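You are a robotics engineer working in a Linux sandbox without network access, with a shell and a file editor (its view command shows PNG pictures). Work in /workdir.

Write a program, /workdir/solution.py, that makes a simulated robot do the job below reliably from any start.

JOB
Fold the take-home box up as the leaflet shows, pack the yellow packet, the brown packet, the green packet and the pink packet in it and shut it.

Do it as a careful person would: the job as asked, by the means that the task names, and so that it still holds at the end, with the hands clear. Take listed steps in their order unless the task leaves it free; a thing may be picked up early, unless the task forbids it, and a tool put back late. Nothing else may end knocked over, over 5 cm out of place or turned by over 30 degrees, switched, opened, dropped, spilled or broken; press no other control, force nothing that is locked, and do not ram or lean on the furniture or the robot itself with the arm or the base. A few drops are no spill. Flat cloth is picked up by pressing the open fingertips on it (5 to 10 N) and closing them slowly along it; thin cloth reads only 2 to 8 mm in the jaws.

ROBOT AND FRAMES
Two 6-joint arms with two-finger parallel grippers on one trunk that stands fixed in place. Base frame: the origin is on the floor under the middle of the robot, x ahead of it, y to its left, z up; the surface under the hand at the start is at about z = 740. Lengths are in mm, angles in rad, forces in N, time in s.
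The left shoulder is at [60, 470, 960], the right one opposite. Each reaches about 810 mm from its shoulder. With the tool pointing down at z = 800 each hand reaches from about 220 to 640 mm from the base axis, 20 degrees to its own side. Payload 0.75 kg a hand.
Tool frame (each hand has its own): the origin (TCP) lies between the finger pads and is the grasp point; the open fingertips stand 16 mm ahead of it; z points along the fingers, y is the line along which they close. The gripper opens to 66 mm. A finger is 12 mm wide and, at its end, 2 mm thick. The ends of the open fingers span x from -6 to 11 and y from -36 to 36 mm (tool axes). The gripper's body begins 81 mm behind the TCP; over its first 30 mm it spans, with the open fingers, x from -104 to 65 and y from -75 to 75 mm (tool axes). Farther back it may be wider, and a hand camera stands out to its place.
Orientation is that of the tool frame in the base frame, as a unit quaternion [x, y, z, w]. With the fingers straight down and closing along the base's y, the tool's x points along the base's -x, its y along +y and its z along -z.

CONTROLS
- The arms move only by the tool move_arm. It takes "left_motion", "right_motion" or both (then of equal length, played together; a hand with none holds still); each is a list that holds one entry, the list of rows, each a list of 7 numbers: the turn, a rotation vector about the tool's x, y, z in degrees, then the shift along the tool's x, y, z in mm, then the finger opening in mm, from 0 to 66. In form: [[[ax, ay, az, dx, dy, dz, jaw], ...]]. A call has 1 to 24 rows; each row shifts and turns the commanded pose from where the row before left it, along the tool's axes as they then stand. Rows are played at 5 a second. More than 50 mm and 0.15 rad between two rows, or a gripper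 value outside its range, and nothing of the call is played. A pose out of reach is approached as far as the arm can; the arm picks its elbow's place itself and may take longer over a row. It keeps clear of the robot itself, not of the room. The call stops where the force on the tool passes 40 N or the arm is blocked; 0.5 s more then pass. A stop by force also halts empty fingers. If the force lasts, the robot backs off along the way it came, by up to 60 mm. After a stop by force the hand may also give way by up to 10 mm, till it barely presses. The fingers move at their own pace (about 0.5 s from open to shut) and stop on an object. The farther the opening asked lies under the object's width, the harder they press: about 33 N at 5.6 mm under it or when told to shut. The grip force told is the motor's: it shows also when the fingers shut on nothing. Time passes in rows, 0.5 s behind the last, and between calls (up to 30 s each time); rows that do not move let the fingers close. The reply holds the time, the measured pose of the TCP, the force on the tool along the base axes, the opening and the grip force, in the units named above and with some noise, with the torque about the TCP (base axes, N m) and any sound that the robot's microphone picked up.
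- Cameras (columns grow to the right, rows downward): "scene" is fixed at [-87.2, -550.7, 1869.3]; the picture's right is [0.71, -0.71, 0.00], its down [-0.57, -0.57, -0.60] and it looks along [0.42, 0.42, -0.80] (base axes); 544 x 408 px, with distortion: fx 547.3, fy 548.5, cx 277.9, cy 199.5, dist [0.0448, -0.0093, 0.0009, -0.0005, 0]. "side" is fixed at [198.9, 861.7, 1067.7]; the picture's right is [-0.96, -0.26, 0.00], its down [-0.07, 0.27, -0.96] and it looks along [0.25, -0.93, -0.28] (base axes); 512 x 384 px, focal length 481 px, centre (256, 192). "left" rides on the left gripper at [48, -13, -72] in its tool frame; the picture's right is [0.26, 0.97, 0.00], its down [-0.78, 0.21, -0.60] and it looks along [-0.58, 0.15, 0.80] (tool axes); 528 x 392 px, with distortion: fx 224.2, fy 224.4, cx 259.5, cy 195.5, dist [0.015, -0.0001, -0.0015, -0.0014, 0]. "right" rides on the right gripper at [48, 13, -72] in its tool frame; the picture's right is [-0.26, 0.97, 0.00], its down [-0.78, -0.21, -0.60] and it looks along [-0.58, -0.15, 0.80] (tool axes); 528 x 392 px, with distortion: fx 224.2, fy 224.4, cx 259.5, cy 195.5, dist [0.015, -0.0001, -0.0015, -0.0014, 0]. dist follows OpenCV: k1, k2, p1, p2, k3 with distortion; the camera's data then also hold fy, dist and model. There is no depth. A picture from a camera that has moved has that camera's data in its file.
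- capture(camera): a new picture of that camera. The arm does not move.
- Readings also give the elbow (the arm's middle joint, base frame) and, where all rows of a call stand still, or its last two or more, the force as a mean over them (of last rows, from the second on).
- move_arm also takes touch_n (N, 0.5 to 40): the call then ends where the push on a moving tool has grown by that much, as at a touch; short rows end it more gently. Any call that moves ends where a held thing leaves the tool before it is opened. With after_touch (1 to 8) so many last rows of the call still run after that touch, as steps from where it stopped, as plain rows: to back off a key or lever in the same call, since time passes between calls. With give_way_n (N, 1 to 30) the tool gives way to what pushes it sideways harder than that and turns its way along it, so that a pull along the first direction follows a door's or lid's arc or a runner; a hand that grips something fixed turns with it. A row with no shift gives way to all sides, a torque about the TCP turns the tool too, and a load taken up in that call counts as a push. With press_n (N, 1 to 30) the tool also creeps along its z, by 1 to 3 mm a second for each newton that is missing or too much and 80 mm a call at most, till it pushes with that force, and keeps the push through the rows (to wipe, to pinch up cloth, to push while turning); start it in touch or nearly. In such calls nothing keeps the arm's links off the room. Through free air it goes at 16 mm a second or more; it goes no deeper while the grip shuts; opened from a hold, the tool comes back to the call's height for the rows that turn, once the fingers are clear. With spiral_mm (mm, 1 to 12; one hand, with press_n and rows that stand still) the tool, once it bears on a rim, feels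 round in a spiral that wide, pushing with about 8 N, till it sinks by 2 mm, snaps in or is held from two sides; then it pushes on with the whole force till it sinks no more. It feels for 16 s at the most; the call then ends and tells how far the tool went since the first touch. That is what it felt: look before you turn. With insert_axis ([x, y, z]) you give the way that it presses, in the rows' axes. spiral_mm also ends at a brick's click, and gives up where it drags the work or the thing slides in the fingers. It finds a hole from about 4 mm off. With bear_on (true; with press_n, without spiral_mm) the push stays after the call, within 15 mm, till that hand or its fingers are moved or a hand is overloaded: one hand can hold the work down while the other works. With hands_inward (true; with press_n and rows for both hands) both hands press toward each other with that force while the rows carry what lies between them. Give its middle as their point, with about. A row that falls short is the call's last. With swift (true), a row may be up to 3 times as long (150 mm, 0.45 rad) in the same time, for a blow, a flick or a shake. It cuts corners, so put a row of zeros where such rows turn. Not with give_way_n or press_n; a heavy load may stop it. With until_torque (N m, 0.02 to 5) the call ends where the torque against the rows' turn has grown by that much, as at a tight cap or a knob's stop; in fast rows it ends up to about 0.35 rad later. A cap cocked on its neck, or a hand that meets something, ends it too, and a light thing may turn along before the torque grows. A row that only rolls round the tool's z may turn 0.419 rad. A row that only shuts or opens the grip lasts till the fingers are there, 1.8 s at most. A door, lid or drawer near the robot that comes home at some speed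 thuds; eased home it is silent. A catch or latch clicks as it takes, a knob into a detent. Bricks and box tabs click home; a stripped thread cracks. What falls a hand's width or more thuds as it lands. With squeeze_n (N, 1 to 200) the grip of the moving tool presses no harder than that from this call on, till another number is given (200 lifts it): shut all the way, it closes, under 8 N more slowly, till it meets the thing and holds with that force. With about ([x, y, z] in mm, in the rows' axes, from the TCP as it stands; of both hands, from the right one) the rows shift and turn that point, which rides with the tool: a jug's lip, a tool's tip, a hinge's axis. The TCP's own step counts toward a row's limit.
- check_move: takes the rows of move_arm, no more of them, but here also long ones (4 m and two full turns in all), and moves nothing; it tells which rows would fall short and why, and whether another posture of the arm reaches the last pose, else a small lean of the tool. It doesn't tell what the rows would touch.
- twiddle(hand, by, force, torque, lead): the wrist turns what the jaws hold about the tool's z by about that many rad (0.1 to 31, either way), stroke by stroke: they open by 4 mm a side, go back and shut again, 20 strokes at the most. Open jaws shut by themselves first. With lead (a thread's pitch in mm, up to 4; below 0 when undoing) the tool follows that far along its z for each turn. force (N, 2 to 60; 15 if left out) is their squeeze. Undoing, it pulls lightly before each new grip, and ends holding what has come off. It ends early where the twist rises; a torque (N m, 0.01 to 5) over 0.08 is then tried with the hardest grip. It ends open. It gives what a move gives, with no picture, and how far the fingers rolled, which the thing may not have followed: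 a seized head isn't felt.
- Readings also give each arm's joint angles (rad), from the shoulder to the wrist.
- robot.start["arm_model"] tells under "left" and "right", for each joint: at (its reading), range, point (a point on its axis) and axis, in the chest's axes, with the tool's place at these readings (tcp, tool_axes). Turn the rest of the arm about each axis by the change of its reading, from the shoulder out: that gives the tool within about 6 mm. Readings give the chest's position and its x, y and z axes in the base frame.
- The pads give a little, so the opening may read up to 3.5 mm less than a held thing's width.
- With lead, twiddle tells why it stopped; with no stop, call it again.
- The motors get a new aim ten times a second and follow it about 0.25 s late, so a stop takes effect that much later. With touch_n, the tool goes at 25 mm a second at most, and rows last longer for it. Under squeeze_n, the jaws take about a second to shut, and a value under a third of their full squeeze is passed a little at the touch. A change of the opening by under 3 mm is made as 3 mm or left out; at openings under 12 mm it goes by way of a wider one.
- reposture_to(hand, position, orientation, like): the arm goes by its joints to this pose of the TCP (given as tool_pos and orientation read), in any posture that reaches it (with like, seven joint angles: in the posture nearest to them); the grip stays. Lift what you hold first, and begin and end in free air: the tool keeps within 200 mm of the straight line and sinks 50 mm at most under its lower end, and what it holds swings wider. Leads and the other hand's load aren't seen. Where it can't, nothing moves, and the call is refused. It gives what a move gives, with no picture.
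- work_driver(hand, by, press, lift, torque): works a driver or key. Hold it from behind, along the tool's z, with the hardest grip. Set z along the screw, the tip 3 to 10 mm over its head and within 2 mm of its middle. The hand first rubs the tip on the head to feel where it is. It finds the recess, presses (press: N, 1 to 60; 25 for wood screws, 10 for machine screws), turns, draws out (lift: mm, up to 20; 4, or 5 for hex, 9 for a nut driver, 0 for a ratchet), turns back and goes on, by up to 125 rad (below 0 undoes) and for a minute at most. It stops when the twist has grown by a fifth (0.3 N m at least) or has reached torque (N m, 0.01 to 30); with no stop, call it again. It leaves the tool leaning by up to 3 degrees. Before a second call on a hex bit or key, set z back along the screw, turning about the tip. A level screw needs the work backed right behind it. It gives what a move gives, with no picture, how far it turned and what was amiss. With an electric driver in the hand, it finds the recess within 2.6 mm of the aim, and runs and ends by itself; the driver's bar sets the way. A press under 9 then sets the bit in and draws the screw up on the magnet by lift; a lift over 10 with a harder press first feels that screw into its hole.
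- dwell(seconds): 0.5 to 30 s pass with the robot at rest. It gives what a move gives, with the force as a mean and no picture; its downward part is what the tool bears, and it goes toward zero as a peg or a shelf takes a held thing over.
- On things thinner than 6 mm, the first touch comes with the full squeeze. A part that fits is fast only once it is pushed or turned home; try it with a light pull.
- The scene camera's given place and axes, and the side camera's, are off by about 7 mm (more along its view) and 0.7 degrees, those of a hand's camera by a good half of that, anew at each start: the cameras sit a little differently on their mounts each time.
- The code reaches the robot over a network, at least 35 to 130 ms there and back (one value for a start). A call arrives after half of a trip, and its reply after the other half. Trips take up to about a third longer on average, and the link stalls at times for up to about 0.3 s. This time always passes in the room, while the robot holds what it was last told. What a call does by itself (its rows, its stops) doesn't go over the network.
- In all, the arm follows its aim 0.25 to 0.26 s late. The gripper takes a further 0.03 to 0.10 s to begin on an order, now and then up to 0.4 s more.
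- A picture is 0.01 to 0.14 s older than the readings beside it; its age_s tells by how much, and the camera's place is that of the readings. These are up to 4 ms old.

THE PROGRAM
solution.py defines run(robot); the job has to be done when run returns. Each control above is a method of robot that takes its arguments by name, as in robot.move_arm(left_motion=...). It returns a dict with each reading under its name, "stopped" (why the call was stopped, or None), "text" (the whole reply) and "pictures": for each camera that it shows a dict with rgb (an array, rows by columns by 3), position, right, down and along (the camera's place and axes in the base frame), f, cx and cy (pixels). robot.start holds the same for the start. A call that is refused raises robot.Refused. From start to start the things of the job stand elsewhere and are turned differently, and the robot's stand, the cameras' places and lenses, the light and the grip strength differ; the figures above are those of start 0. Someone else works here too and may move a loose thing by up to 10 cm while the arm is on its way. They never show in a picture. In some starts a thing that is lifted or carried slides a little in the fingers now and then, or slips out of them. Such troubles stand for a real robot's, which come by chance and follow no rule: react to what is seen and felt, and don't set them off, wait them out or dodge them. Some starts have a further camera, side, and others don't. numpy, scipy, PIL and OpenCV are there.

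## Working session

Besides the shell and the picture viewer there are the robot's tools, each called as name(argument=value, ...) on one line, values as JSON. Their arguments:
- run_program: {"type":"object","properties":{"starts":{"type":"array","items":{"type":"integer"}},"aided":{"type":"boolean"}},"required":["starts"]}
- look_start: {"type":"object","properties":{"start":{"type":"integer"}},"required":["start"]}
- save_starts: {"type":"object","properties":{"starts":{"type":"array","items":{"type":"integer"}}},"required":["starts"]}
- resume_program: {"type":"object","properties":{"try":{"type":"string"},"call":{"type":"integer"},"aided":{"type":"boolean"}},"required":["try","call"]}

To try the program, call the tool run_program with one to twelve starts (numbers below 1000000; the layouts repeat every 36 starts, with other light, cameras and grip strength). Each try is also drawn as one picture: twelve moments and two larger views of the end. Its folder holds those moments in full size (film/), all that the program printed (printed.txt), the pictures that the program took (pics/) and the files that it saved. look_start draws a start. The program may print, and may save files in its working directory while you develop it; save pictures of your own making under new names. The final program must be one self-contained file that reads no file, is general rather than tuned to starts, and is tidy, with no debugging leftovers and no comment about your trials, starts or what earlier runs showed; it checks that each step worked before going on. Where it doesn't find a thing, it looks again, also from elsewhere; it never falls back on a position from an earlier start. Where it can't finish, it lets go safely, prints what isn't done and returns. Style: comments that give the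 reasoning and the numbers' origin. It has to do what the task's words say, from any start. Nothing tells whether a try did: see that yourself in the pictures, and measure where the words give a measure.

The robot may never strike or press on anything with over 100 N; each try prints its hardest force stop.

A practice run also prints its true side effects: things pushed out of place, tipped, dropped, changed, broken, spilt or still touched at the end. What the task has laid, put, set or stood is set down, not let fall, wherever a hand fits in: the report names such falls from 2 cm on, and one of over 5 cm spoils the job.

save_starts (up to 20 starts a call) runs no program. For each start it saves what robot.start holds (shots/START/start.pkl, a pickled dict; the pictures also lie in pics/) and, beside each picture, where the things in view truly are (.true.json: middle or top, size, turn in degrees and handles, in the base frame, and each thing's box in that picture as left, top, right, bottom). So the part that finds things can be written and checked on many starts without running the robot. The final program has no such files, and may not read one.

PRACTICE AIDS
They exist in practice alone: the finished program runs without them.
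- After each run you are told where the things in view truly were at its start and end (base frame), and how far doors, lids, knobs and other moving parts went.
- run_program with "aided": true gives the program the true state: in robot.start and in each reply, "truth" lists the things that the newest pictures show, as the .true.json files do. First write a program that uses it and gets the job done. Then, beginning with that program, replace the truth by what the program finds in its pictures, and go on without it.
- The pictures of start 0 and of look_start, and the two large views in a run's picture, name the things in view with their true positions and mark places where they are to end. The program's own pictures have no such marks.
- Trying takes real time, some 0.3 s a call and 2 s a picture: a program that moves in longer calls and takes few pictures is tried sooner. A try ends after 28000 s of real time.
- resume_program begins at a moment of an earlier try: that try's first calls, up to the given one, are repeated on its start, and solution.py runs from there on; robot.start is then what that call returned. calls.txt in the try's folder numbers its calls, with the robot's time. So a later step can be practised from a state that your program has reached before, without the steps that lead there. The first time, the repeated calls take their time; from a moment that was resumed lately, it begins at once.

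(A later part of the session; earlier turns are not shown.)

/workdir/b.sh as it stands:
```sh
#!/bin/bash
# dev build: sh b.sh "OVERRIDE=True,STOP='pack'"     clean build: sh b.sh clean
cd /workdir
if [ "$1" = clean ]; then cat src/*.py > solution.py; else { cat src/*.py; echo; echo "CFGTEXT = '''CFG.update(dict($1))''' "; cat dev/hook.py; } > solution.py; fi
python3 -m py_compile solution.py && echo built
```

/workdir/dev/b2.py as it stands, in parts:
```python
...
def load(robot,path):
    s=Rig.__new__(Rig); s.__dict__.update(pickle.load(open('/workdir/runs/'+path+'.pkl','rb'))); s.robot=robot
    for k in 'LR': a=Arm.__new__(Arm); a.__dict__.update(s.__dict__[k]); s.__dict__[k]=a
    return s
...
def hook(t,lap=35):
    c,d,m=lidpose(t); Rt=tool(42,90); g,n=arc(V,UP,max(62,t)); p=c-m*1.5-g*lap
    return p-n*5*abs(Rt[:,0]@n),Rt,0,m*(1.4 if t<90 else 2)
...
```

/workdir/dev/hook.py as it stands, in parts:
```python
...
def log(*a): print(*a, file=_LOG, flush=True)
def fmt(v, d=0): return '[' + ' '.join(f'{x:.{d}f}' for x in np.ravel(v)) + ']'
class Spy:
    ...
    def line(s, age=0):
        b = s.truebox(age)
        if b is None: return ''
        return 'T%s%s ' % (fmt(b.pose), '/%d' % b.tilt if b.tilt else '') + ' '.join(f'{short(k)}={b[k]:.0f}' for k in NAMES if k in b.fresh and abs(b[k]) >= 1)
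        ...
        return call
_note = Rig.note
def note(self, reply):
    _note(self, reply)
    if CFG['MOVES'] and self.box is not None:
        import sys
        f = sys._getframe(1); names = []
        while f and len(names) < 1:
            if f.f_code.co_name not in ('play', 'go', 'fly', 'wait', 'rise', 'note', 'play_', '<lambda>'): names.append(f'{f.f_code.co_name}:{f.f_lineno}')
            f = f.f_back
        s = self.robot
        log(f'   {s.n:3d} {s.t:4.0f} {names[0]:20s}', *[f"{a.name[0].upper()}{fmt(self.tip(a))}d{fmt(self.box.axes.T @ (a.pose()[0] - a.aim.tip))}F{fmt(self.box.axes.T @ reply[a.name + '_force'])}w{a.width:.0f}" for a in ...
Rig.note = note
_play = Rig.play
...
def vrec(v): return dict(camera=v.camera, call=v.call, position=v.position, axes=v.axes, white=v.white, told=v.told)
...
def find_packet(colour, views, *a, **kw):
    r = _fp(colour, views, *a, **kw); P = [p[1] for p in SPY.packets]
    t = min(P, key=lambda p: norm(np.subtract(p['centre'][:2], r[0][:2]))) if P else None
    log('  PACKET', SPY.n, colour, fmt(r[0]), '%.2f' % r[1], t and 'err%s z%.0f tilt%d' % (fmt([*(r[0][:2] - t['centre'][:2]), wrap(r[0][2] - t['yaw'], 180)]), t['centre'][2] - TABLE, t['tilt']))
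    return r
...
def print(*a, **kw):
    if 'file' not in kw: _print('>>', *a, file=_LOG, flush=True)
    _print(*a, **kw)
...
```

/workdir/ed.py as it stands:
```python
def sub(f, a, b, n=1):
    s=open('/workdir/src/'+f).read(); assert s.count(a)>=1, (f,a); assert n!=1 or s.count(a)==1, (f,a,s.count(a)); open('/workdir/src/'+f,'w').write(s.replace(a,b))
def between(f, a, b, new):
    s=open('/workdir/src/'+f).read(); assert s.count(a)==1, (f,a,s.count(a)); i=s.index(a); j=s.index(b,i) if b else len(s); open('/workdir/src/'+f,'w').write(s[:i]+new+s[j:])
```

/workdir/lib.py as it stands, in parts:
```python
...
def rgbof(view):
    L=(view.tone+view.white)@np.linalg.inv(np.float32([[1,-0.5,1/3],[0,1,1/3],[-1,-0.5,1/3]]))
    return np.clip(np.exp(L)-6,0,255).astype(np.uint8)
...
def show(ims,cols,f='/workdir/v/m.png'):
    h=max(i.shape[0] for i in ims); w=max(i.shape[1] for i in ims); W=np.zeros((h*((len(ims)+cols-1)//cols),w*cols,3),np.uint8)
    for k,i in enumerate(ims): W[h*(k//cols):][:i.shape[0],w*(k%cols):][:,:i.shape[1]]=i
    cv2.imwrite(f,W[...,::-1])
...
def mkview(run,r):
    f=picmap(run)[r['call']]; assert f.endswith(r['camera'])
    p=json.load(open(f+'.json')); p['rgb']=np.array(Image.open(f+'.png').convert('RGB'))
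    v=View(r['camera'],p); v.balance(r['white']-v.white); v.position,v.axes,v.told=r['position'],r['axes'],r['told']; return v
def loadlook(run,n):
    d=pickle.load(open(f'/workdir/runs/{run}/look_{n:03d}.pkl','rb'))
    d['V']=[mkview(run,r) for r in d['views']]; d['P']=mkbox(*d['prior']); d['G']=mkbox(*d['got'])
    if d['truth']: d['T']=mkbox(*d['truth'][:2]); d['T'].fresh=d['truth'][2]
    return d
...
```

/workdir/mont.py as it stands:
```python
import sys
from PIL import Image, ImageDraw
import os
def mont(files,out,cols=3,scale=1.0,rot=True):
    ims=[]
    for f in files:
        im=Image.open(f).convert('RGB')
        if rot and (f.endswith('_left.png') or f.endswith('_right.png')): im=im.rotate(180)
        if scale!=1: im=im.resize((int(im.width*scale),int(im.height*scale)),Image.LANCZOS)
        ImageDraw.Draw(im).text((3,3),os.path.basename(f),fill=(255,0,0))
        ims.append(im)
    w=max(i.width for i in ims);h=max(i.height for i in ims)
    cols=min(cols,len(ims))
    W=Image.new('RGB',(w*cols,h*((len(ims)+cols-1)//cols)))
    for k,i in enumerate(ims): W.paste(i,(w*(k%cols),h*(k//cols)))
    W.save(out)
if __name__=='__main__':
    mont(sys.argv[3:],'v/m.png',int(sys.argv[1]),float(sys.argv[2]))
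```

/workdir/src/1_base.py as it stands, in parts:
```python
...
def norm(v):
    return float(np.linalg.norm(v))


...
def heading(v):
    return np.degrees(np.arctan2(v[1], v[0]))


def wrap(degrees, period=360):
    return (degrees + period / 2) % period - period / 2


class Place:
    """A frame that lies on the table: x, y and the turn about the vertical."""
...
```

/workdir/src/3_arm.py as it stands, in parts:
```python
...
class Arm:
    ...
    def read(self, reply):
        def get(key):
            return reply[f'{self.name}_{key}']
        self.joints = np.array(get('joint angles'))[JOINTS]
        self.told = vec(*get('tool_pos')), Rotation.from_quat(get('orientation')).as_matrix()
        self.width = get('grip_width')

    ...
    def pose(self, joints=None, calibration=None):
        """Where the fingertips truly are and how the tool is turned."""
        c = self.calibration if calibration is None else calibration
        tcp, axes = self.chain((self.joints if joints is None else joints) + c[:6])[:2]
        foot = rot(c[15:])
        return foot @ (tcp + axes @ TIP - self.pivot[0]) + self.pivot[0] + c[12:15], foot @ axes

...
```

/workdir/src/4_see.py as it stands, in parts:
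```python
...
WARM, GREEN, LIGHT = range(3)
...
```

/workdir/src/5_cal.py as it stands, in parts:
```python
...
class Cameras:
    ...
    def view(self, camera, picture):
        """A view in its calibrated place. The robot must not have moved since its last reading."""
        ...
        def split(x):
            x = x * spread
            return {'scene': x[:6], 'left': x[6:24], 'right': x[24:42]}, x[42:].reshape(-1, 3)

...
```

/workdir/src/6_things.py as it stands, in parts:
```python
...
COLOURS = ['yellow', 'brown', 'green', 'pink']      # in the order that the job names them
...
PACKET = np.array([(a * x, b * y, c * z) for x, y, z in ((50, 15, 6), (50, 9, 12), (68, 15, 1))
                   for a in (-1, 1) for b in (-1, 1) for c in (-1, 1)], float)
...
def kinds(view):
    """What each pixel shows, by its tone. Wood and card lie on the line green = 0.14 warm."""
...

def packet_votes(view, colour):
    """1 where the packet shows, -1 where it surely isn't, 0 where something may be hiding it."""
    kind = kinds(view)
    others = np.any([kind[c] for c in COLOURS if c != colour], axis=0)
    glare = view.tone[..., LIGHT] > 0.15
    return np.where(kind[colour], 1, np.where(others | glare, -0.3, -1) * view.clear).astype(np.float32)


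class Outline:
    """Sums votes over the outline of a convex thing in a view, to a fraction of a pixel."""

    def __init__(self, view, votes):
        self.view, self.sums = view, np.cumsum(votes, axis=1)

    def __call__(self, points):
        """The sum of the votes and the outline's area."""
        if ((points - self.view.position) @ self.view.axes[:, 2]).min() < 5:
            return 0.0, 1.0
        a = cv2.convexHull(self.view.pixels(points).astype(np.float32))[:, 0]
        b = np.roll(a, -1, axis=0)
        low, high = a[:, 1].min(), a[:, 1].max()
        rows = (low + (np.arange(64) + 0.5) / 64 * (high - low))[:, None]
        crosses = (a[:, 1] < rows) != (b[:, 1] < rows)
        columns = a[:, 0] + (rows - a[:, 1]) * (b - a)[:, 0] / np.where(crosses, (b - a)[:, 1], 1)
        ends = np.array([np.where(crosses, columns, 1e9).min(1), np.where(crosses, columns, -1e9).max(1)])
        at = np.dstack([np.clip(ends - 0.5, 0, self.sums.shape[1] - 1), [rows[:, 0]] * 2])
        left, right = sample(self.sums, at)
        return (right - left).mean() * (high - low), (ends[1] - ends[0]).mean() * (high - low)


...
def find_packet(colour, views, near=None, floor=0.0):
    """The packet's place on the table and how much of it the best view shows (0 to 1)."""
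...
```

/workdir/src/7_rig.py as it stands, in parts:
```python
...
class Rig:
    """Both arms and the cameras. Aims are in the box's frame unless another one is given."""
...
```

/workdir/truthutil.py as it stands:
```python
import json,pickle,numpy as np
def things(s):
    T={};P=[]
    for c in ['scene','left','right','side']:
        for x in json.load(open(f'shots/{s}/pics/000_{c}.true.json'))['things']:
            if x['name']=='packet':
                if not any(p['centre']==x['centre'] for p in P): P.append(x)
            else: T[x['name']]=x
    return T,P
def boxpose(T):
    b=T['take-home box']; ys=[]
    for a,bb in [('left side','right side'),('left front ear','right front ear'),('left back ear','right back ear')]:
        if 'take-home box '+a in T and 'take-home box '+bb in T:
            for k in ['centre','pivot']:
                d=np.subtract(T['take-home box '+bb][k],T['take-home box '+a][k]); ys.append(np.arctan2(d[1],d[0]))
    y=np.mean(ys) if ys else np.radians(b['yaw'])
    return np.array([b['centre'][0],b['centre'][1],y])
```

View /workdir/runs/058_start7/film.png

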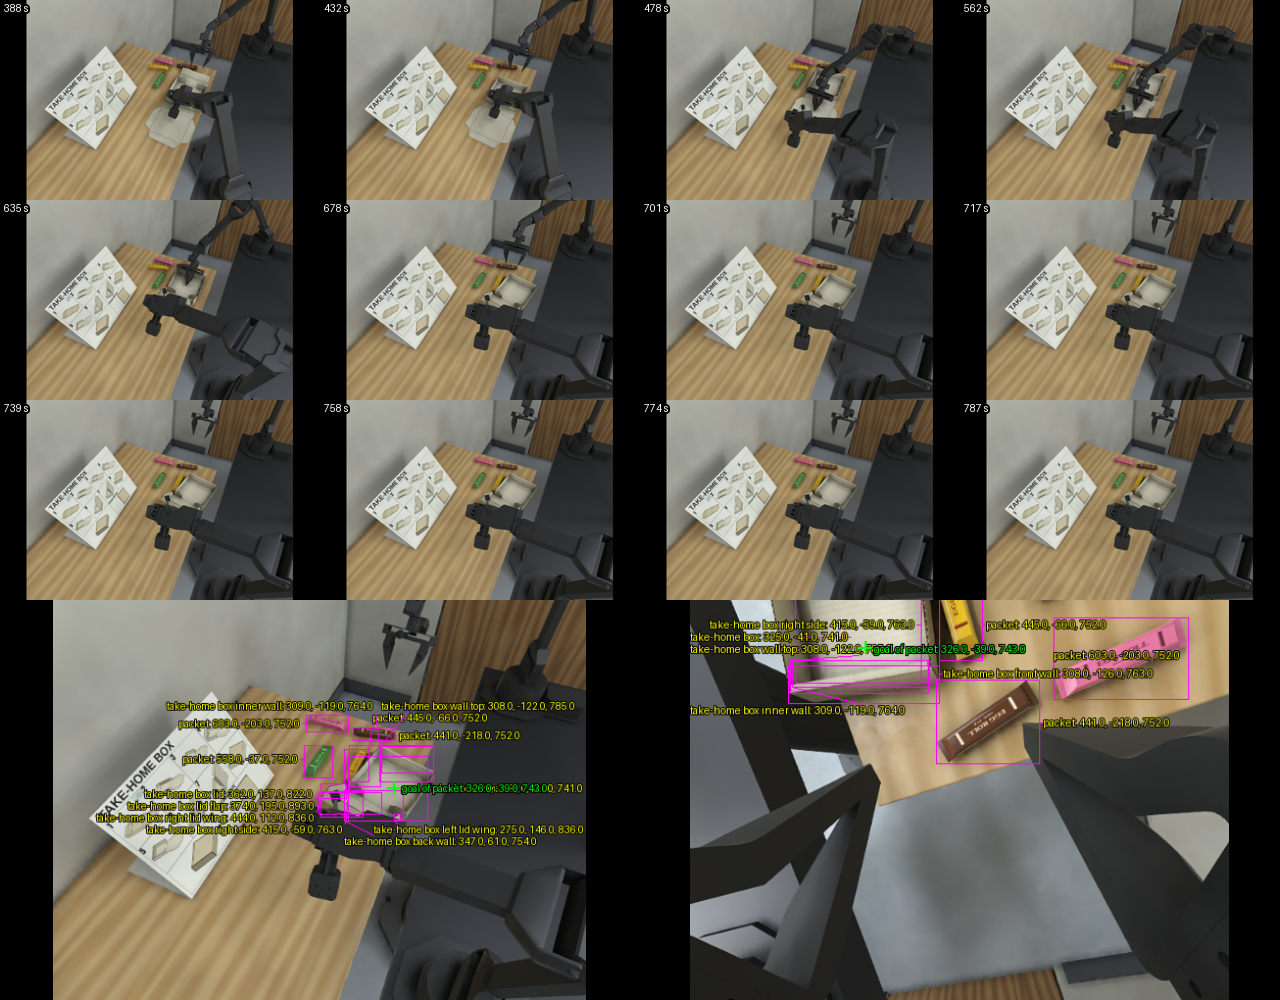

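```bash
cd /workdir && ls runs/058_start7/pics | tail -70 | head -30; ls runs/058_start7/film
```

```text
528_scene.json
528_scene.png
530_right.json
530_right.png
532_right.json
532_right.png
533_left.json
533_left.png
534_scene.json
534_scene.png
537_left.json
537_left.png
538_right.json
538_right.png
539_scene.json
539_scene.png
541_right.json
541_right.png
543_right.json
543_right.png
544_left.json
544_left.png
545_scene.json
545_scene.png
547_right.json
547_right.png
549_right.json
549_right.png
550_left.json
550_left.png
00_388s.png
01_432s.png
02_478s.png
03_562s.png
04_635s.png
05_678s.png
06_701s.png
07_717s.png
08_739s.png
09_758s.png
10_774s.png
11_787s.png
```

```bash
cd /workdir && ls runs/058_start7/pics | grep png | tr '\n' ' ' | cut -c1-1500; tail -3 runs/058_start7/calls.txt | cut -c1-200
```

```text
280_scene.png 309_right.png 310_scene.png 320_left.png 321_right.png 322_scene.png 327_left.png 328_scene.png 339_left.png 340_scene.png 352_left.png 353_scene.png 365_left.png 366_scene.png 377_left.png 378_scene.png 390_left.png 391_scene.png 402_left.png 403_scene.png 409_left.png 410_scene.png 420_left.png 421_scene.png 429_left.png 430_scene.png 434_left.png 435_right.png 436_scene.png 439_right.png 441_right.png 448_right.png 455_left.png 456_right.png 457_scene.png 459_right.png 461_right.png 462_left.png 463_scene.png 465_right.png 467_right.png 468_left.png 469_scene.png 471_right.png 473_right.png 474_left.png 475_scene.png 477_right.png 479_right.png 480_left.png 481_scene.png 483_right.png 485_right.png 486_left.png 487_scene.png 489_right.png 491_right.png 492_left.png 493_scene.png 496_left.png 497_right.png 498_scene.png 500_right.png 502_right.png 503_left.png 504_scene.png 506_right.png 508_right.png 509_left.png 510_scene.png 512_right.png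 514_right.png 515_left.png 516_scene.png 518_right.png 520_right.png 521_left.png 522_scene.png 524_right.png 526_right.png 527_left.png 528_scene.png 530_right.png 532_right.png 533_left.png 534_scene.png 537_left.png 538_right.png 539_scene.png 541_right.png 543_right.png 544_left.png 545_scene.png 547_right.png 549_right.png 550_left.png 551_scene.png 553_right.png 555_right.png 556_left.png 557_scene.png 559_right.png 561_right.png 562_left.png 563_scene.png 565_right.png 567_right.png 568_left.png 569_scene.png 571_ri
536 786.5 s capture
537 786.6 s capture
538 786.8 s capture
```

```bash
cd /workdir && P=runs/058_start7/pics; python3 mont.py 2 1.2 $P/441_right.png $P/448_right.png $P/459_right.png $P/456_right.png; ls v
```

```text
cal.pkl
fits.pkl
left.png
m.png
m0.png
m1.png
m2.png
rect.pkl
right.png
scene.png
side.png
views.pkl
```

View /workdir/v/m.png

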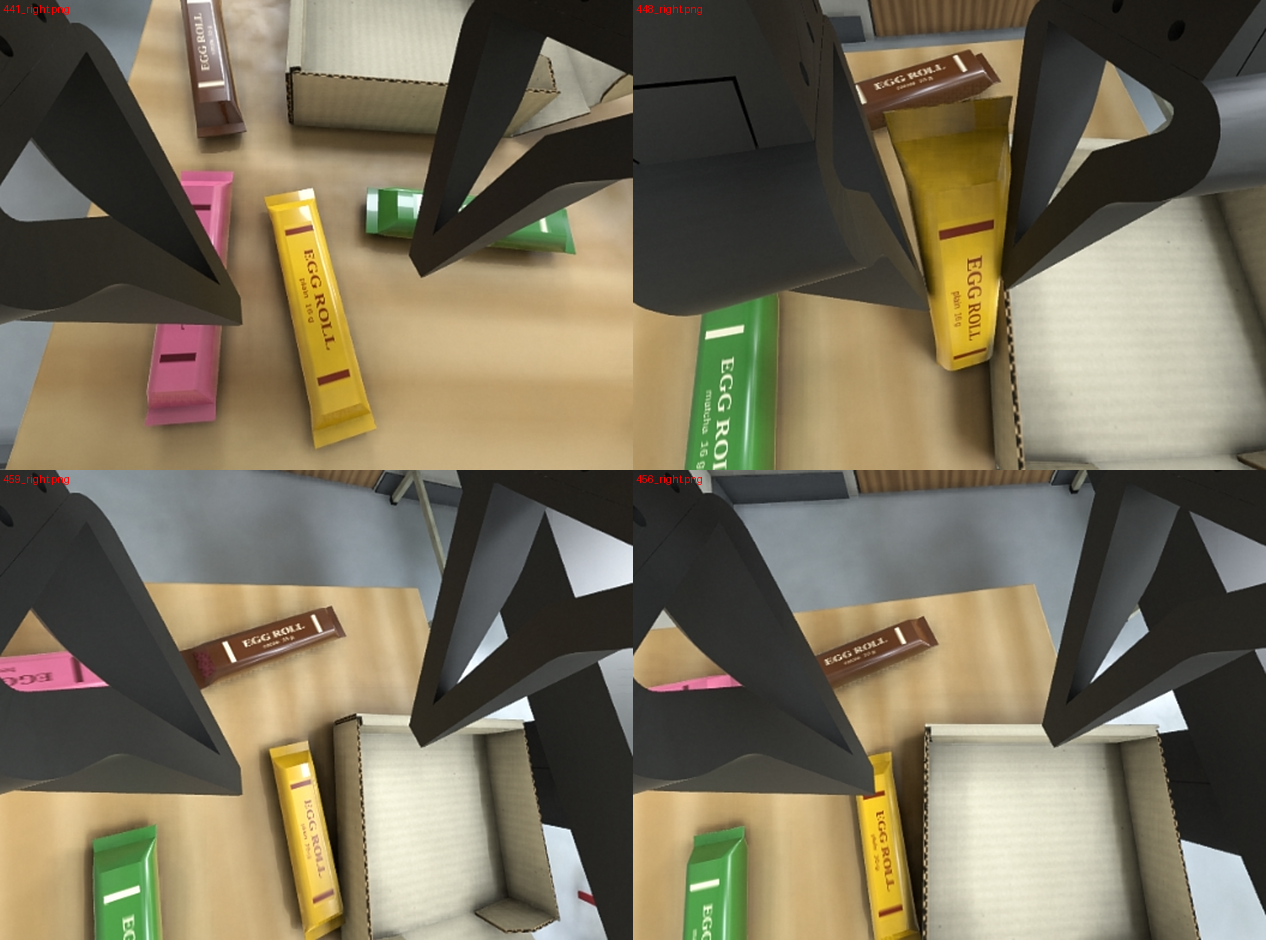

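```bash
cd /workdir && python3 -c "
import pickle
d=pickle.load(open('runs/058_start7/job_415.pkl','rb')); print(d['job']['slip'])
"; cat lib.py | head -60; sed -n 1,75p src/4_see.py
```

```text
(array([ 22.85965274,  -8.27806566, -16.40310347]), array([0.31354726]))
import glob,pickle,json,time,sys,os
os.environ['OPENBLAS_NUM_THREADS']='1'
for _f in sorted(glob.glob('/workdir/src/*.py')): exec(compile(open(_f).read(),_f,'exec'))
from truthutil import things,boxpose
np.set_printoptions(suppress=True,precision=2,linewidth=200)
def shot(s): return pickle.load(open(f'/workdir/shots/{s}/start.pkl','rb'))
def rgbof(view):
    L=(view.tone+view.white)@np.linalg.inv(np.float32([[1,-0.5,1/3],[0,1,1/3],[-1,-0.5,1/3]]))
    return np.clip(np.exp(L)-6,0,255).astype(np.uint8)
def draw(box,view,z=2,crop=None,label=''):
    im=rgbof(view); im[...,2]=np.where(view.clear<.5,np.maximum(im[...,2],110),im[...,2]); im=cv2.resize(im,None,fx=z,fy=z,interpolation=cv2.INTER_CUBIC)
    if box is not None:
        e=visible_edges(box,view); o,b=edge_offsets(view,e,1.0)
        for p,k in zip(e.pixels,b): cv2.circle(im,tuple(((p+.5)*z).round().astype(int).tolist()),1,(0,255,0) if k>.5 else (255,255,0) if k>.2 else (255,0,0),-1)
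    if crop:
        c=np.clip(((view.pixels(box.world(vec(0,60,0))))*z).astype(int)-np.array(crop)//2,0,np.array(im.shape[1::-1])-crop); im=im[c[1]:c[1]+crop[1],c[0]:c[0]+crop[0]]
    im=np.ascontiguousarray(im if view.camera=='scene' else im[::-1,::-1]); cv2.putText(im,label,(3,14),0,.5,(255,0,0),2); return im
def show(ims,cols,f='/workdir/v/m.png'):
    h=max(i.shape[0] for i in ims); w=max(i.shape[1] for i in ims); W=np.zeros((h*((len(ims)+cols-1)//cols),w*cols,3),np.uint8)
    for k,i in enumerate(ims): W[h*(k//cols):][:i.shape[0],w*(k%cols):][:,:i.shape[1]]=i
    cv2.imwrite(f,W[...,::-1])
from PIL import Image
def short(n): return ''.join(w[0] for w in n.split()) + ('g' if 'wing' in n else 'l' if n == 'flap' else '')
def mkbox(pose,angles): b=Box(*pose); b.angles=np.array(angles,float); return b
import functools
@functools.cache
def picmap(run):
    calls=[int(l.split()[0]) for l in open(f'/workdir/runs/{run}/calls.txt') if l.split()[-1]=='capture']
    pics=sorted((f[:-4] for f in glob.glob(f'/workdir/runs/{run}/pics/*.png') if '/000_' not in f),key=lambda f:int(f.split('/')[-1].split('_')[0]))
    return dict(zip(calls[::-1],pics[::-1]))
def mkview(run,r):
    f=picmap(run)[r['call']]; assert f.endswith(r['camera'])
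    p=json.load(open(f+'.json')); p['rgb']=np.array(Image.open(f+'.png').convert('RGB'))
    v=View(r['camera'],p); v.balance(r['white']-v.white); v.position,v.axes,v.told=r['position'],r['axes'],r['told']; return v
def loadlook(run,n):
    d=pickle.load(open(f'/workdir/runs/{run}/look_{n:03d}.pkl','rb'))
    d['V']=[mkview(run,r) for r in d['views']]; d['P']=mkbox(*d['prior']); d['G']=mkbox(*d['got'])
    if d['truth']: d['T']=mkbox(*d['truth'][:2]); d['T'].fresh=d['truth'][2]
    return d
def cmp(b,T): return ' '.join(f'{short(k)}={b[k]:.0f}'+(('' if abs(b[k]-T[k])<2.5 else f'({T[k]:.0f})'+'*'*int(abs(b[k]-T[k])>7)) if k in T.fresh else '?') for k in NAMES if abs(b[k])>=1 or abs(T[k])>=2)


# ------------------------------------------------------------------------------ seeing the box
# Colours are compared as logarithms, so that a camera's cast and gain become a mere offset:
# warm (red over blue), green (green over the other two) and light.

WARM, GREEN, LIGHT = range(3)
VIEW_SPREAD = (0.7, 0.002)          # mm and rad by which a calibrated view may still be off


class View:
    """A picture without its lens distortion, and the place that it was taken from."""

    def __init__(self, camera, picture):
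        self.camera = camera
        self.focal = vec(picture['f'], picture.get('fy', picture['f']))
        self.centre = vec(picture['cx'], picture['cy'])
        self.position = vec(*picture['position'])
        self.axes = squared([picture['right'], picture['down'], picture['along']])
        lens = np.eye(3)
        lens[:2] = np.c_[np.diag(self.focal), self.centre]
        rgb = cv2.undistort(np.ascontiguousarray(picture['rgb'], np.uint8), lens,
                            vec(*picture.get('dist', [0] * 5)))
        logs = np.log(cv2.GaussianBlur(rgb.astype(np.float32), (0, 0), 0.6) + 6)
        self.tone = logs @ np.float32([[1, -0.5, 1 / 3], [0, 1, 1 / 3], [-1, -0.5, 1 / 3]])
        self.clear = None
        # Until the card's own tone is known, that of the brighter part of the picture stands in.
        self.balance(np.float32([0.25, 0, np.percentile(self.tone[..., LIGHT], 92)]))

    def balance(self, white):
        """Take tones relative to `white`, and mark the robot: it is dark and has no colour."""
        self.white = white + getattr(self, 'white', 0)
        self.tone = self.tone - np.float32(white)
        warm, green, light = self.tone.transpose(2, 0, 1)
        robot = (light < -0.7 - np.clip(8 * (warm + 0.03), 0, 0.4 + 0.8 * abs(warm))) & (abs(green) < 0.15)
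        robot = cv2.morphologyEx(robot.astype(np.uint8), cv2.MORPH_OPEN, np.ones((4, 4)))
        self.clear = 1 - cv2.dilate(robot, np.ones((5, 5))).astype(np.float32)
        self.clear[:3] = self.clear[-3:] = self.clear[:, :3] = self.clear[:, -3:] = 0

    def pixels(self, points):
        rays = (points - self.position) @ self.axes
        return rays[..., :2] / np.maximum(rays[..., 2:], 1e-3) * self.focal + self.centre

    def move(self, shift, spin):
        self.position, self.axes = self.position + shift, rot(spin) @ self.axes


def sample(image, pixels):
    """The image's values at an array of pixels; zero outside it."""
    flat = np.clip(pixels, -9, 9999).reshape(-1, 2).astype(np.float32)
    padded = np.resize(flat, (len(flat) // 512 + 1, 512, 2))            # remap wants a picture
    values = cv2.remap(image, padded, None, cv2.INTER_LINEAR).reshape(-1, *image.shape[2:])
    return values[:len(flat)].reshape(pixels.shape[:-1] + image.shape[2:])


def dots(a, b):
    return (a * b).sum(-1)


def units(rows):
    return rows / (np.linalg.norm(rows, axis=-1, keepdims=True) + 1e-9)


def hidden(points, eye, turns, shifts):
    """Which points have one of the box's panels between them and the eye."""
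    eyes = np.einsum('pji,pj->pi', turns, eye - shifts)[:, None]
    local = (points - shifts[:, None]) @ turns
    above, eye_above = local[..., 2] - MID, eyes[..., 2] - MID
    share = above / np.where(above == eye_above, 1, above - eye_above)
    hit = (local + (eyes - local) * share[..., None])[..., :2]
    within = (hit @ FENCE_OUT < FENCE_AT + 0.5).all(-1)
    return (within & (above * eye_above < 0) & (abs(above) > CARD - 0.4)).any(0)


Edges = namedtuple('Edges', 'points panel pixels normal slope scale cut')
```

```bash
cd /workdir && python3 - <<'EOF'
s=open('dev/hook.py').read()
s=s.replace("""if self.tip(a)[2] < 200], s.line())
""","""if self.tip(a)[2] < 200], s.line(), held(self))
""")
s=s.replace("_note = Rig.note\n","""def held(job):
    P = [p[1] for p in SPY.packets if p[0] == SPY.n]
    if not getattr(job, 'carrying', None) or not P: return ''
    tip, axes = job.right.pose(); t = min(P, key=lambda p: norm(p['centre'] - tip))
    h = Place(0, 0, heading(axes[:, 1]) - 90).axes
    return 'P%s/%d/%d' % (fmt(h.T @ (t['centre'] - tip)), t['tilt'], wrap(t['yaw'] - heading(axes[:, 1]) - 90, 180))
_note = Rig.note
""")
open('dev/hook.py','w').write(s)
EOF
cat lg.py; sh b.sh "RUN='058_start7',CALL=389,MAX=1"
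```

```text
import sys,re
# lg.py RUN [from to] : compact log; without range only STEP/LOOK/notes
run=sys.argv[1]; rng=[int(x) for x in sys.argv[2:4]]; prev={}; n=0; pose=''; arms={}
for l in open(f'/workdir/runs/{run}/log.txt'):
    l=l.rstrip(); m=re.match(r'\s+(\d+)\s+(\d+) (\S+)\s+(.*)',l)
    k=re.match(r'\s*(?:STEP call|LOOK|PACKET|!!|GAP|MISS) (\d+)',l)
    if k: n=int(k[1])
    if m:
        n=int(m[1]); rest=m[4]; a,_,t=rest.partition('T[')
        p=re.match(r'[^\]]*\](/\d+)?',t); ps='T['+p[0] if p else ''
        vals=dict(re.findall(r'(\w+)=(-?\d+)',t)); ch=' '.join(f'{k}={v}' for k,v in vals.items() if abs(int(v)-int(prev.get(k,0)))>=2); 
        for k,v in vals.items():
            if abs(int(v)-int(prev.get(k,0)))>=2: prev[k]=v
        out=[]
        for x in re.findall(r'[LR]\[.*?w\d+',a):
            v=[int(q) for q in re.findall(r'-?\d+',x)]; o=arms.get(x[0])
            if o is None or max(abs(i-j) for i,j in zip(v[:3],o[:3]))>2 or max(abs(i-j) for i,j in zip(v[6:],o[6:]))>4: out.append(x.replace('-0','0')); arms[x[0]]=v
        l=f'{n} t{m[2]} {m[3]} '+' '.join(out)+' '+(ps if ps!=pose else '')+' '+ch; pose=ps
        if not rng: continue
    elif 'LOOK' in l:
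        h,_,t=l.partition('err'); e,_,t=t.partition(']')
        its=t.split(); key=[x for x in its if '*' in x or '=' not in x or abs(int(re.match(r'\w+=(-?\d+)',x)[1])-int(arms.get(x.split('=')[0],0)))>=4]
        for x in key:
            if '=' in x: arms[x.split('=')[0]]=re.match(r'\w+=(-?\d+)',x)[1]
        l=re.sub(r' cpu\S+','',h)+'err'+e+'] '+' '.join(key)
    elif l.startswith('STEP'): l=l.partition('|')[0]
    elif '!!' in l: l=l[:130]
    elif 'PACKET' in l and not rng: continue
    if not rng or rng[0]<=n<=rng[1]: print(l[:220])
built
```

resume_program(try="058_start7", call=389, aided=true)

```text
start 7: the program ran to its end; ended at 674 s after 26 calls; force stops 0; side effects: none; picture: runs/059_start7/film.png
truly, at the start (base frame, mm): take-home box middle [417.0, 167.0, 742.0], turned -12.0 degrees; packet middle [335.0, -136.0, 752.0], turned -76.0 degrees; take-home box inside top [418.0, 169.0, 743.0], turned -12.0 degrees; packet middle [462.0, -149.0, 752.0], turned 65.0 degrees; packet middle [558.0, -37.0, 752.0], turned 87.0 degrees; packet middle [603.0, -203.0, 752.0], turned 3.0 degrees; take-home box left front ear middle [284.0, 83.0, 742.0], turned to -0.0 degrees (shut 90.0, open 0.0); take-home box left side middle [307.0, 191.0, 742.0], turned to -0.0 degrees (shut 90.0, open 0.0); take-home box front wall middle [395.0, 61.0, 742.0], turned to -0.0 degrees (shut 90.0, open 0.0); take-home box inner wall middle [385.0, 13.0, 742.0], turned to 0.0 degrees (shut 90.0, open 0.0); take-home box wall top middle [390.0, 37.0, 742.0], turned to 0.0 degrees (shut 90.0, open 0.0); take-home box left back ear middle [329.0, 296.0, 742.0], turned to 0.0 degrees (shut 90.0, open 0.0); take-home box right front ear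 middle [505.0, 36.0, 742.0], turned to -0.0 degrees (shut 90.0, open 0.0); take-home box back wall middle [440.0, 273.0, 742.0], turned to -0.1 degrees (shut 90.0, open 0.0); take-home box right side middle [528.0, 144.0, 742.0], turned to -0.0 degrees (shut 90.0, open 0.0); take-home box left lid wing middle [360.0, 398.0, 741.0], turned to 0.0 degrees (shut 90.0, open 0.0)
truly, at the end (base frame, mm): take-home box middle [325.0, -42.0, 741.0], turned -10.0 degrees; packet middle [445.0, -65.0, 752.0], turned 90.0 degrees; take-home box inside top [325.0, -40.0, 743.0], turned -10.0 degrees; packet middle [441.0, -218.0, 752.0], turned -166.0 degrees; packet middle [558.0, -37.0, 752.0], turned 87.0 degrees; packet middle [603.0, -203.0, 752.0], turned 3.0 degrees; take-home box wall top middle [310.0, -124.0, 785.0], turned to 80.9 degrees (shut 90.0, open 0.0); take-home box right side middle [415.0, -58.0, 763.0], turned to 90.0 degrees (shut 90.0, open 0.0); take-home box inner wall middle [311.0, -120.0, 764.0], turned to 98.0 degrees (shut 90.0, open 0.0); take-home box front wall middle [310.0, -127.0, 763.0], turned to 89.4 degrees (shut 90.0, open 0.0); take-home box lid flap middle [367.0, 196.0, 892.0], turned to 54.7 degrees (shut 90.0, open 0.0); take-home box left front ear middle [247.0, -113.0, 763.0], turned to 89.6 degrees (shut 90.0, open 0.0); take-home box right back ear middle [406.0, 30.0, 763.0], turned to 85.2 degrees (shut 90.0, open 0.0); take-home box left side middle [235.0, -26.0, 763.0], turned to 89.9 degrees (shut 90.0, open 0.0); take-home box back wall middle [343.0, 61.0, 754.0], turned to 36.5 degrees (shut 90.0, open 0.0); take-home box left back ear middle [274.0, 54.0, 763.0], turned to 85.6 degrees (shut 90.0, open 0.0)
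truly, parts that move: take-home box left front ear turns from 90 (shut) to 0 (open) degrees: -0 at the start, -0 to 89.8 on the way, 89.6 at the end; take-home box left side turns from 90 (shut) to 0 (open) degrees: -0 at the start, -0 to 90.1 on the way, 89.9 at the end; take-home box front wall turns from 90 (shut) to 0 (open) degrees: -0 at the start, -0 to 90.4 on the way, 89.4 at the end; take-home box inner wall turns from 90 (shut) to 0 (open) degrees: 0 at the start, 0 to 109.6 on the way, 98 at the end; take-home box wall top turns from 90 (shut) to 0 (open) degrees: 0 at the start, 0 to 97.7 on the way, 80.9 at the end; take-home box left back ear turns from 90 (shut) to 0 (open) degrees: 0 at the start, 0 to 86.8 on the way, 85.6 at the end; take-home box right front ear turns from 90 (shut) to 0 (open) degrees: -0 at the start, -0 to 89.8 on the way, 89.6 at the end; take-home box back wall turns from 90 (shut) to 0 (open) degrees: -0.1 at the start, -0.5 to 90.6 on the way, 36.5 at the end
too many
STOPPED by hook
calls 415 t674 steps 28 last: pack the yellow packet | T[325 -42 -1] ns=90 nfe=90 nbe=86 fs=90 ffe=90 fbe=85 fw=89 wt=81 iw=98 bw=36 l=5 nwg=90 fwg=97 fl=55
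```

```bash
cd /workdir && sed -i "s/+' '+ch; pose=ps/+' '+ch+' '+''.join(re.findall(r'P\\\\[.*',rest)); pose=ps/" lg.py && python3 lg.py 059_start7 398 412 | cut -c1-200
```

```text
  PACKET 398 yellow [610 -138 16] 0.67 err[-2 -1 1] z12 tilt0
399 t651 travel:1392 R[218 -66 64]d[0 1 1]F[-7 -5 1]w66   
  PACKET 400 yellow [611 -139 16] 0.58 err[-1 -2 1] z12 tilt0
401 t652 travel:1392 R[219 -68 43]d[0 0 0]F[2 1 2]w54   
402 t654 carry:1433 R[216 -66 11]d[-2 2 -2]F[0 0 1]w54   
403 t656 carry:1435 R[218 -68 12]d[0 0 -1]F[4 3 -2]w30   
404 t657 carry:1440 R[216 -68 67]d[-2 1 -3]F[0 0 -2]w28   P[-2 -3 0]/1/0
405 t662 travel:1392 R[115 -20 69]d[58 -25 -1]F[7 4 -2]w28 T[361 -58 -8] bw=37 P[2 4 -1]/42/-9
406 t666 travel:1392 R[57 6 68]d[0 1 -2]F[6 3 -3]w28 T[334 -45 -10]  P[3 -2 -7]/56/1
408 t668 carry:1445 R[56 4 48]d[-1 -1 2]F[0 0 2]w28 T[332 -44 -10]  P[1 -1 -5]/39/0
409 t669 carry:1446 R[55 5 17]d[-2 0 0]F[-1 -2 3]w28 T[328 -42 -10]  P[-3 -1 -3]/3/0
410 t671 let_go:1473 R[58 6 18]d[1 1 1]F[-5 -4 1]w35 T[325 -42 -10]  P[-2 -4 -6]/0/0
411 t672 let_go:1475 R[57 4 77]d[0 -1 -3]F[0 -1 -2]w35   
412 t674 watch:1302 R[0 -43 137]d[0 -1 -1]F[5 3 -1]w66   
```

```bash
cd /workdir && cat mont.py; sed -n 1,121p src/5_cal.py
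```

```text
import sys
from PIL import Image, ImageDraw
import os
def mont(files,out,cols=3,scale=1.0,rot=True):
    ims=[]
    for f in files:
        im=Image.open(f).convert('RGB')
        if rot and (f.endswith('_left.png') or f.endswith('_right.png')): im=im.rotate(180)
        if scale!=1: im=im.resize((int(im.width*scale),int(im.height*scale)),Image.LANCZOS)
        ImageDraw.Draw(im).text((3,3),os.path.basename(f),fill=(255,0,0))
        ims.append(im)
    w=max(i.width for i in ims);h=max(i.height for i in ims)
    cols=min(cols,len(ims))
    W=Image.new('RGB',(w*cols,h*((len(ims)+cols-1)//cols)))
    for k,i in enumerate(ims): W.paste(i,(w*(k%cols),h*(k//cols)))
    W.save(out)
if __name__=='__main__':
    mont(sys.argv[3:],'v/m.png',int(sys.argv[1]),float(sys.argv[2]))


# --------------------------------------------------------------------------------- calibration
# The flat blank is the calibration target. Each picture of it says where that camera was
# relative to it; the arms' errors, the cameras' mounts and the blank's places are solved together.

SCENE_SPREAD = np.repeat([8.0, 0.012], 3)
FINGER_CORNER = vec(4.5, 33.5, 0)   # the open finger's leading corner, from the fingertips' middle
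Sighting = namedtuple('Sighting', 'camera told place position axes weight')


class Cameras:
    def __init__(self, arms):
        self.arms = arms
        self.scene = np.zeros(6)
        self.white = {}
        self.sightings, self.places, self.corners = [], [], {}

    def view(self, camera, picture):
        """A view in its calibrated place. The robot must not have moved since its last reading."""
        view = View(camera, picture)
        if camera in self.arms:
            arm = self.arms[camera]
            tip, axes = arm.pose(calibration=np.zeros(18))
            view.told = arm.joints, (view.position - tip) @ axes, axes.T @ view.axes
        else:
            view.told = None, view.position, view.axes
        self.locate(view)
        return view

    def locate(self, view):
        if view.camera in self.white:
            view.balance(self.white[view.camera] - view.white)
        view.position, view.axes = self.pose(view.camera, view.told, self.errors())

    def errors(self):
        return {'scene': self.scene, **{name: arm.calibration for name, arm in self.arms.items()}}

    def pose(self, camera, told, errors):
        (joints, position, axes), c = told, errors[camera]
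        if joints is None:
            return position + c[:3], rot(c[3:]) @ axes
        tip, tool = self.arms[camera].pose(joints, c)
        return tip + tool @ (position + c[6:9]), tool @ rot(c[9:12]) @ axes

    def find_fingertips(self, views):
        """Note where one hand's open fingertips show: that ties its camera to them. In the
        lightest of several pictures they are sure to stand dark against a light ground."""
        view = copy.copy(views[0])
        light = np.max([each.tone[..., LIGHT] for each in views], axis=0)
        rows, columns = np.nonzero(light < -0.6)
        dark = np.c_[columns, rows]
        _, view.position, view.axes = view.told
        found = []
        for side in (vec(1, 1, 1), vec(1, -1, 1)):
            corner = view.pixels(FINGER_CORNER * side)
            # The corner's two edges run back along the fingertip's end and up the finger.
            way = sum(unit(corner - view.pixels((FINGER_CORNER + edge) * side))
                      for edge in (vec(-9, 0, 0), vec(2.5, 4.2, -10)))
            near = dark[np.linalg.norm(dark - corner, axis=1) < 30]
            if len(near):
                found.append((FINGER_CORNER * side, near[(near @ way).argmax()]))
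        self.corners[view.camera] = view, found

    def add(self, box, view, slack):
        """Fit a view, up to `slack` degrees off, to the flat blank and keep it if it fits."""
        if view.camera in self.arms:
            search_turn(box, view, slack)
        else:
            seen = copy.deepcopy(box)
            search_place(seen, view, 4.5 * slack, 3 * (slack // 6))
            view.position, view.axes = box.world(seen.local(view.position)), box.axes @ seen.axes.T @ view.axes
        white = card_tone(box, view)
        if white is None:
            return False
        view.balance(white)
        information = align(copy.deepcopy(box), [view], np.full(STATE, 1e-3), (15, 0.06),
                            (16, 12, 9, 7, 5, 4, 3, 2, 2))[STATE:, STATE:]
        found, expected = support(box, [view])
        if expected < 50 or found < 0.55 * expected:
            return False
        self.white.setdefault(view.camera, view.white)
        # The joints are read in steps of 1.5 mrad, which blurs any view by about this much.
        doubt = np.linalg.inv(information + 1e-6 * np.eye(6)) + np.diag(np.repeat([0.4, 0.001], 3) ** 2)
        self.sightings.append(Sighting(view.camera, view.told, len(self.places) - 1,
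                                       box.local(view.position), box.axes.T @ view.axes,
                                       np.linalg.cholesky(np.linalg.inv(doubt)).T))
        return True

    def solve(self):
        """Set the calibration that suits all sightings best; returns the blank's latest place."""
        spread = np.r_[SCENE_SPREAD, ARM_SPREAD, ARM_SPREAD, np.ones(3 * len(self.places))]

        def split(x):
            x = x * spread
            return {'scene': x[:6], 'left': x[6:24], 'right': x[24:42]}, x[42:].reshape(-1, 3)

        def misfit(x):
            errors, places = split(x)
            misfits = [x[:42], 0.01 * (places - self.places).ravel()]
            for s in self.sightings:
                position, axes = self.pose(s.camera, s.told, errors)
                place = Place(*places[s.place])
                misfits.append(s.weight @ np.r_[position - place.world(s.position),
                                                logrot(axes @ (place.axes @ s.axes).T)])
            for camera, (view, found) in self.corners.items():
                c = errors[camera]
                view.position, view.axes = view.told[1] + c[6:9], rot(c[9:12]) @ view.told[2]
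                misfits += [view.pixels(corner) - pixel for corner, pixel in found]
            return np.concatenate(misfits)

        now = self.errors()
        x = np.r_[now['scene'], now['left'], now['right'], np.ravel(self.places)] / spread
        for loss in ('linear', 'soft_l1'):
            x = least_squares(misfit, x, loss=loss, f_scale=2, ftol=1e-3, max_nfev=12).x
        errors, places = split(x)
        self.scene, self.places = errors['scene'], list(places)
        for name, arm in self.arms.items():
            arm.calibration = errors[name]
            arm.aim = arm.aim._replace(tip=arm.pose(arm.wanted)[0], axes=arm.pose(arm.wanted)[1])
        return places[-1].copy()
```

```bash
cd /workdir && python3 - <<'EOF'
s=open('dev/hook.py').read()
s=s.replace("""    log('  PACKET', SPY.n""","""    pickle.dump(dict(views=[vrec(v) for v in views], a=a, kw=kw, got=r, truth=t), open(f'pk_{SPY.n:03d}_{colour}.pkl', 'wb'))
    log('  PACKET', SPY.n""")
open('dev/hook.py','w').write(s)
EOF
cat > t20.py <<'EOF'
from lib import *
run='058_start7'
d=loadlook(run,415); v0=[v for v in d['V'] if v.camera=='right'][0]
ims=[]
for n in (417,423,400):
    r=dict(camera='right',call=n,white=v0.white,position=v0.position,axes=v0.axes,told=None)
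    v=mkview(run,r); k=kinds(v); im=rgbof(v)
    o=np.zeros_like(im); 
    for c,col in (('yellow',(255,255,0)),('brown',(150,70,0)),('green',(0,255,0)),('pink',(255,0,255)),('wood',(70,70,40)),('paper',(90,90,120))): o[k[c]]=col
    ims+= [im[::-1,::-1],o[::-1,::-1]]
    if n==417:
        w,g,l=v.tone[::-1,::-1].transpose(2,0,1)
        for x in range(215,290,4): print(x, '%.2f %.2f %.2f'%(w[300,x],0.14*w[300,x]-g[300,x],l[300,x]))
show(ims,2)
EOF
python3 t20.py
```

```text
215 0.34 0.01 -0.30
219 0.33 0.01 -0.31
223 0.33 0.01 -0.35
227 0.38 0.01 -0.63
231 0.51 -0.00 -0.98
235 0.58 -0.01 -1.31
239 0.92 -0.10 -0.73
243 1.21 -0.22 -0.65
247 1.19 -0.24 -0.37
251 0.66 -0.13 -0.07
255 0.57 -0.06 -0.08
259 0.51 -0.04 -0.13
263 0.44 -0.06 0.00
267 0.45 -0.05 -0.04
271 0.77 -0.13 -0.37
275 0.89 -0.10 -2.24
279 0.69 -0.02 -2.30
283 0.50 -0.02 -1.43
287 0.40 -0.01 -1.04
```

View /workdir/v/m.png

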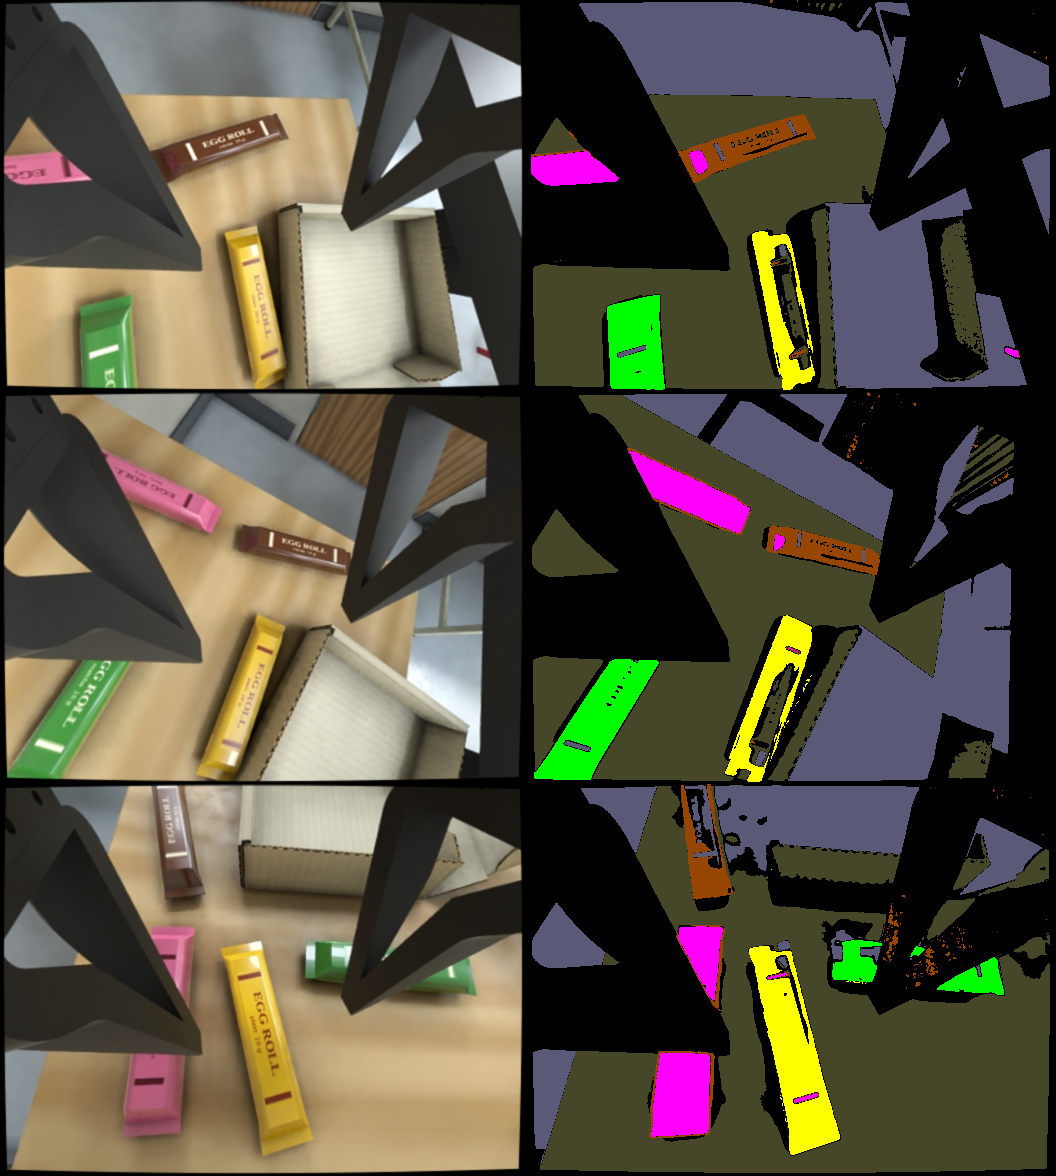

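```bash
cd /workdir && cat > /tmp/e.py <<'EOF'
from ed import sub, between
between('6_things.py', "def packet_votes", "class Outline", '''def packet_votes(view, colour):
    """1 where the packet shows, -1 where it surely isn't, 0 where something may be hiding it."""
    kind = kinds(view)
    others = np.any([kind[c] for c in COLOURS if c != colour], axis=0)
    glare = view.tone[..., LIGHT] > 0.15
    # The flat top may mirror a lamp, so what the packet's colour encloses speaks for it too.
    patches = cv2.morphologyEx(kind[colour].astype(np.uint8), cv2.MORPH_OPEN, np.ones((3, 3)))
    enclosed = np.zeros_like(patches)
    for contour in cv2.findContours(patches, cv2.RETR_EXTERNAL, cv2.CHAIN_APPROX_SIMPLE)[0]:
        cv2.fillConvexPoly(enclosed, cv2.convexHull(contour), 1)
    rest = np.select([others, enclosed > 0, glare], [-0.3, 0.4, -0.3], -1) * view.clear
    return np.where(kind[colour], 1, rest).astype(np.float32)


''')
EOF
cp src/6_things.py /tmp/old6.py; python3 /tmp/e.py; cat > t21.py <<'EOF'
from lib import *
new=packet_votes
src=open('/tmp/old6.py').read(); exec(src[src.index('def packet_votes'):src.index('class Outline')]); old=packet_votes
import lib, random
random.seed(1)
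files=[f for f in glob.glob('runs/05[2]_start*/look_*.pkl')+glob.glob('runs/049_start*/look_*.pkl')]
random.shuffle(files); R={c:[] for c in COLOURS}
for f in files[:40]:
    run=f.split('/')[1]; n=int(f[-7:-4])
    try: d=loadlook(run,n)
    except Exception as e: continue
    for c,p in d['packets'].items():
        r=[]
        for fn in (old,new):
            lib.packet_votes=fn
            pose,sh=find_packet(c,d['V']); r+=[norm((pose-p)[:2])+abs(wrap(pose[2]-p[2],180)),sh]
        R[c].append(r)
        if r[2]>20 and r[3]>.3 or r[0]>20 and r[1]>.3: print(run,n,c,np.array(r))
for c in COLOURS:
    a=np.array(R[c]); print(c,len(a),'old good',((a[:,0]<20)&(a[:,1]>.4)).sum(),'new good',((a[:,2]<20)&(a[:,3]>.4)).sum(),'median',np.median(a,0))
EOF
time python3 t21.py
```

```text
049_start20 142 yellow [28.64  0.36 27.54  0.42]
049_start20 142 green [10.66  0.58 22.53  0.58]
052_start3 121 brown [31.13  0.72 31.14  0.88]
049_start3 243 brown [33.42  0.76 34.02  0.87]
052_start3 253 brown [31.3   0.78 31.67  0.88]
052_start3 291 brown [30.42  0.38 30.75  0.47]
052_start3 213 brown [31.8   0.73 31.83  0.8 ]
049_start20 155 yellow [28.87  0.36 27.91  0.41]
049_start3 117 brown [33.41  0.73 34.14  0.87]
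049_start3 179 brown [33.34  0.72 34.09  0.86]
052_start20 85 yellow [20.12  0.53 21.07  0.53]
052_start3 265 brown [31.86  0.76 31.76  0.88]
052_start3 147 brown [31.03  0.73 31.19  0.88]
049_start3 273 brown [34.01  0.76 34.74  0.86]
049_start20 78 yellow [28.75  0.51 30.32  0.51]
052_start3 180 brown [30.52  0.72 31.21  0.87]
052_start3 241 brown [31.98  0.77 32.09  0.88]
yellow 40 old good 28 new good 28 median [6.41 0.89 6.49 0.93]
brown 40 old good 25 new good 26 median [7.34 0.69 6.38 0.81]
green 40 old good 35 new good 34 median [3.95 0.89 3.78 0.93]
pink 40 old good 37 new good 38 median [3.86 0.93 3.95 0.95]
real	0m18.458s
user	0m18.337s
sys	0m0.256s
```

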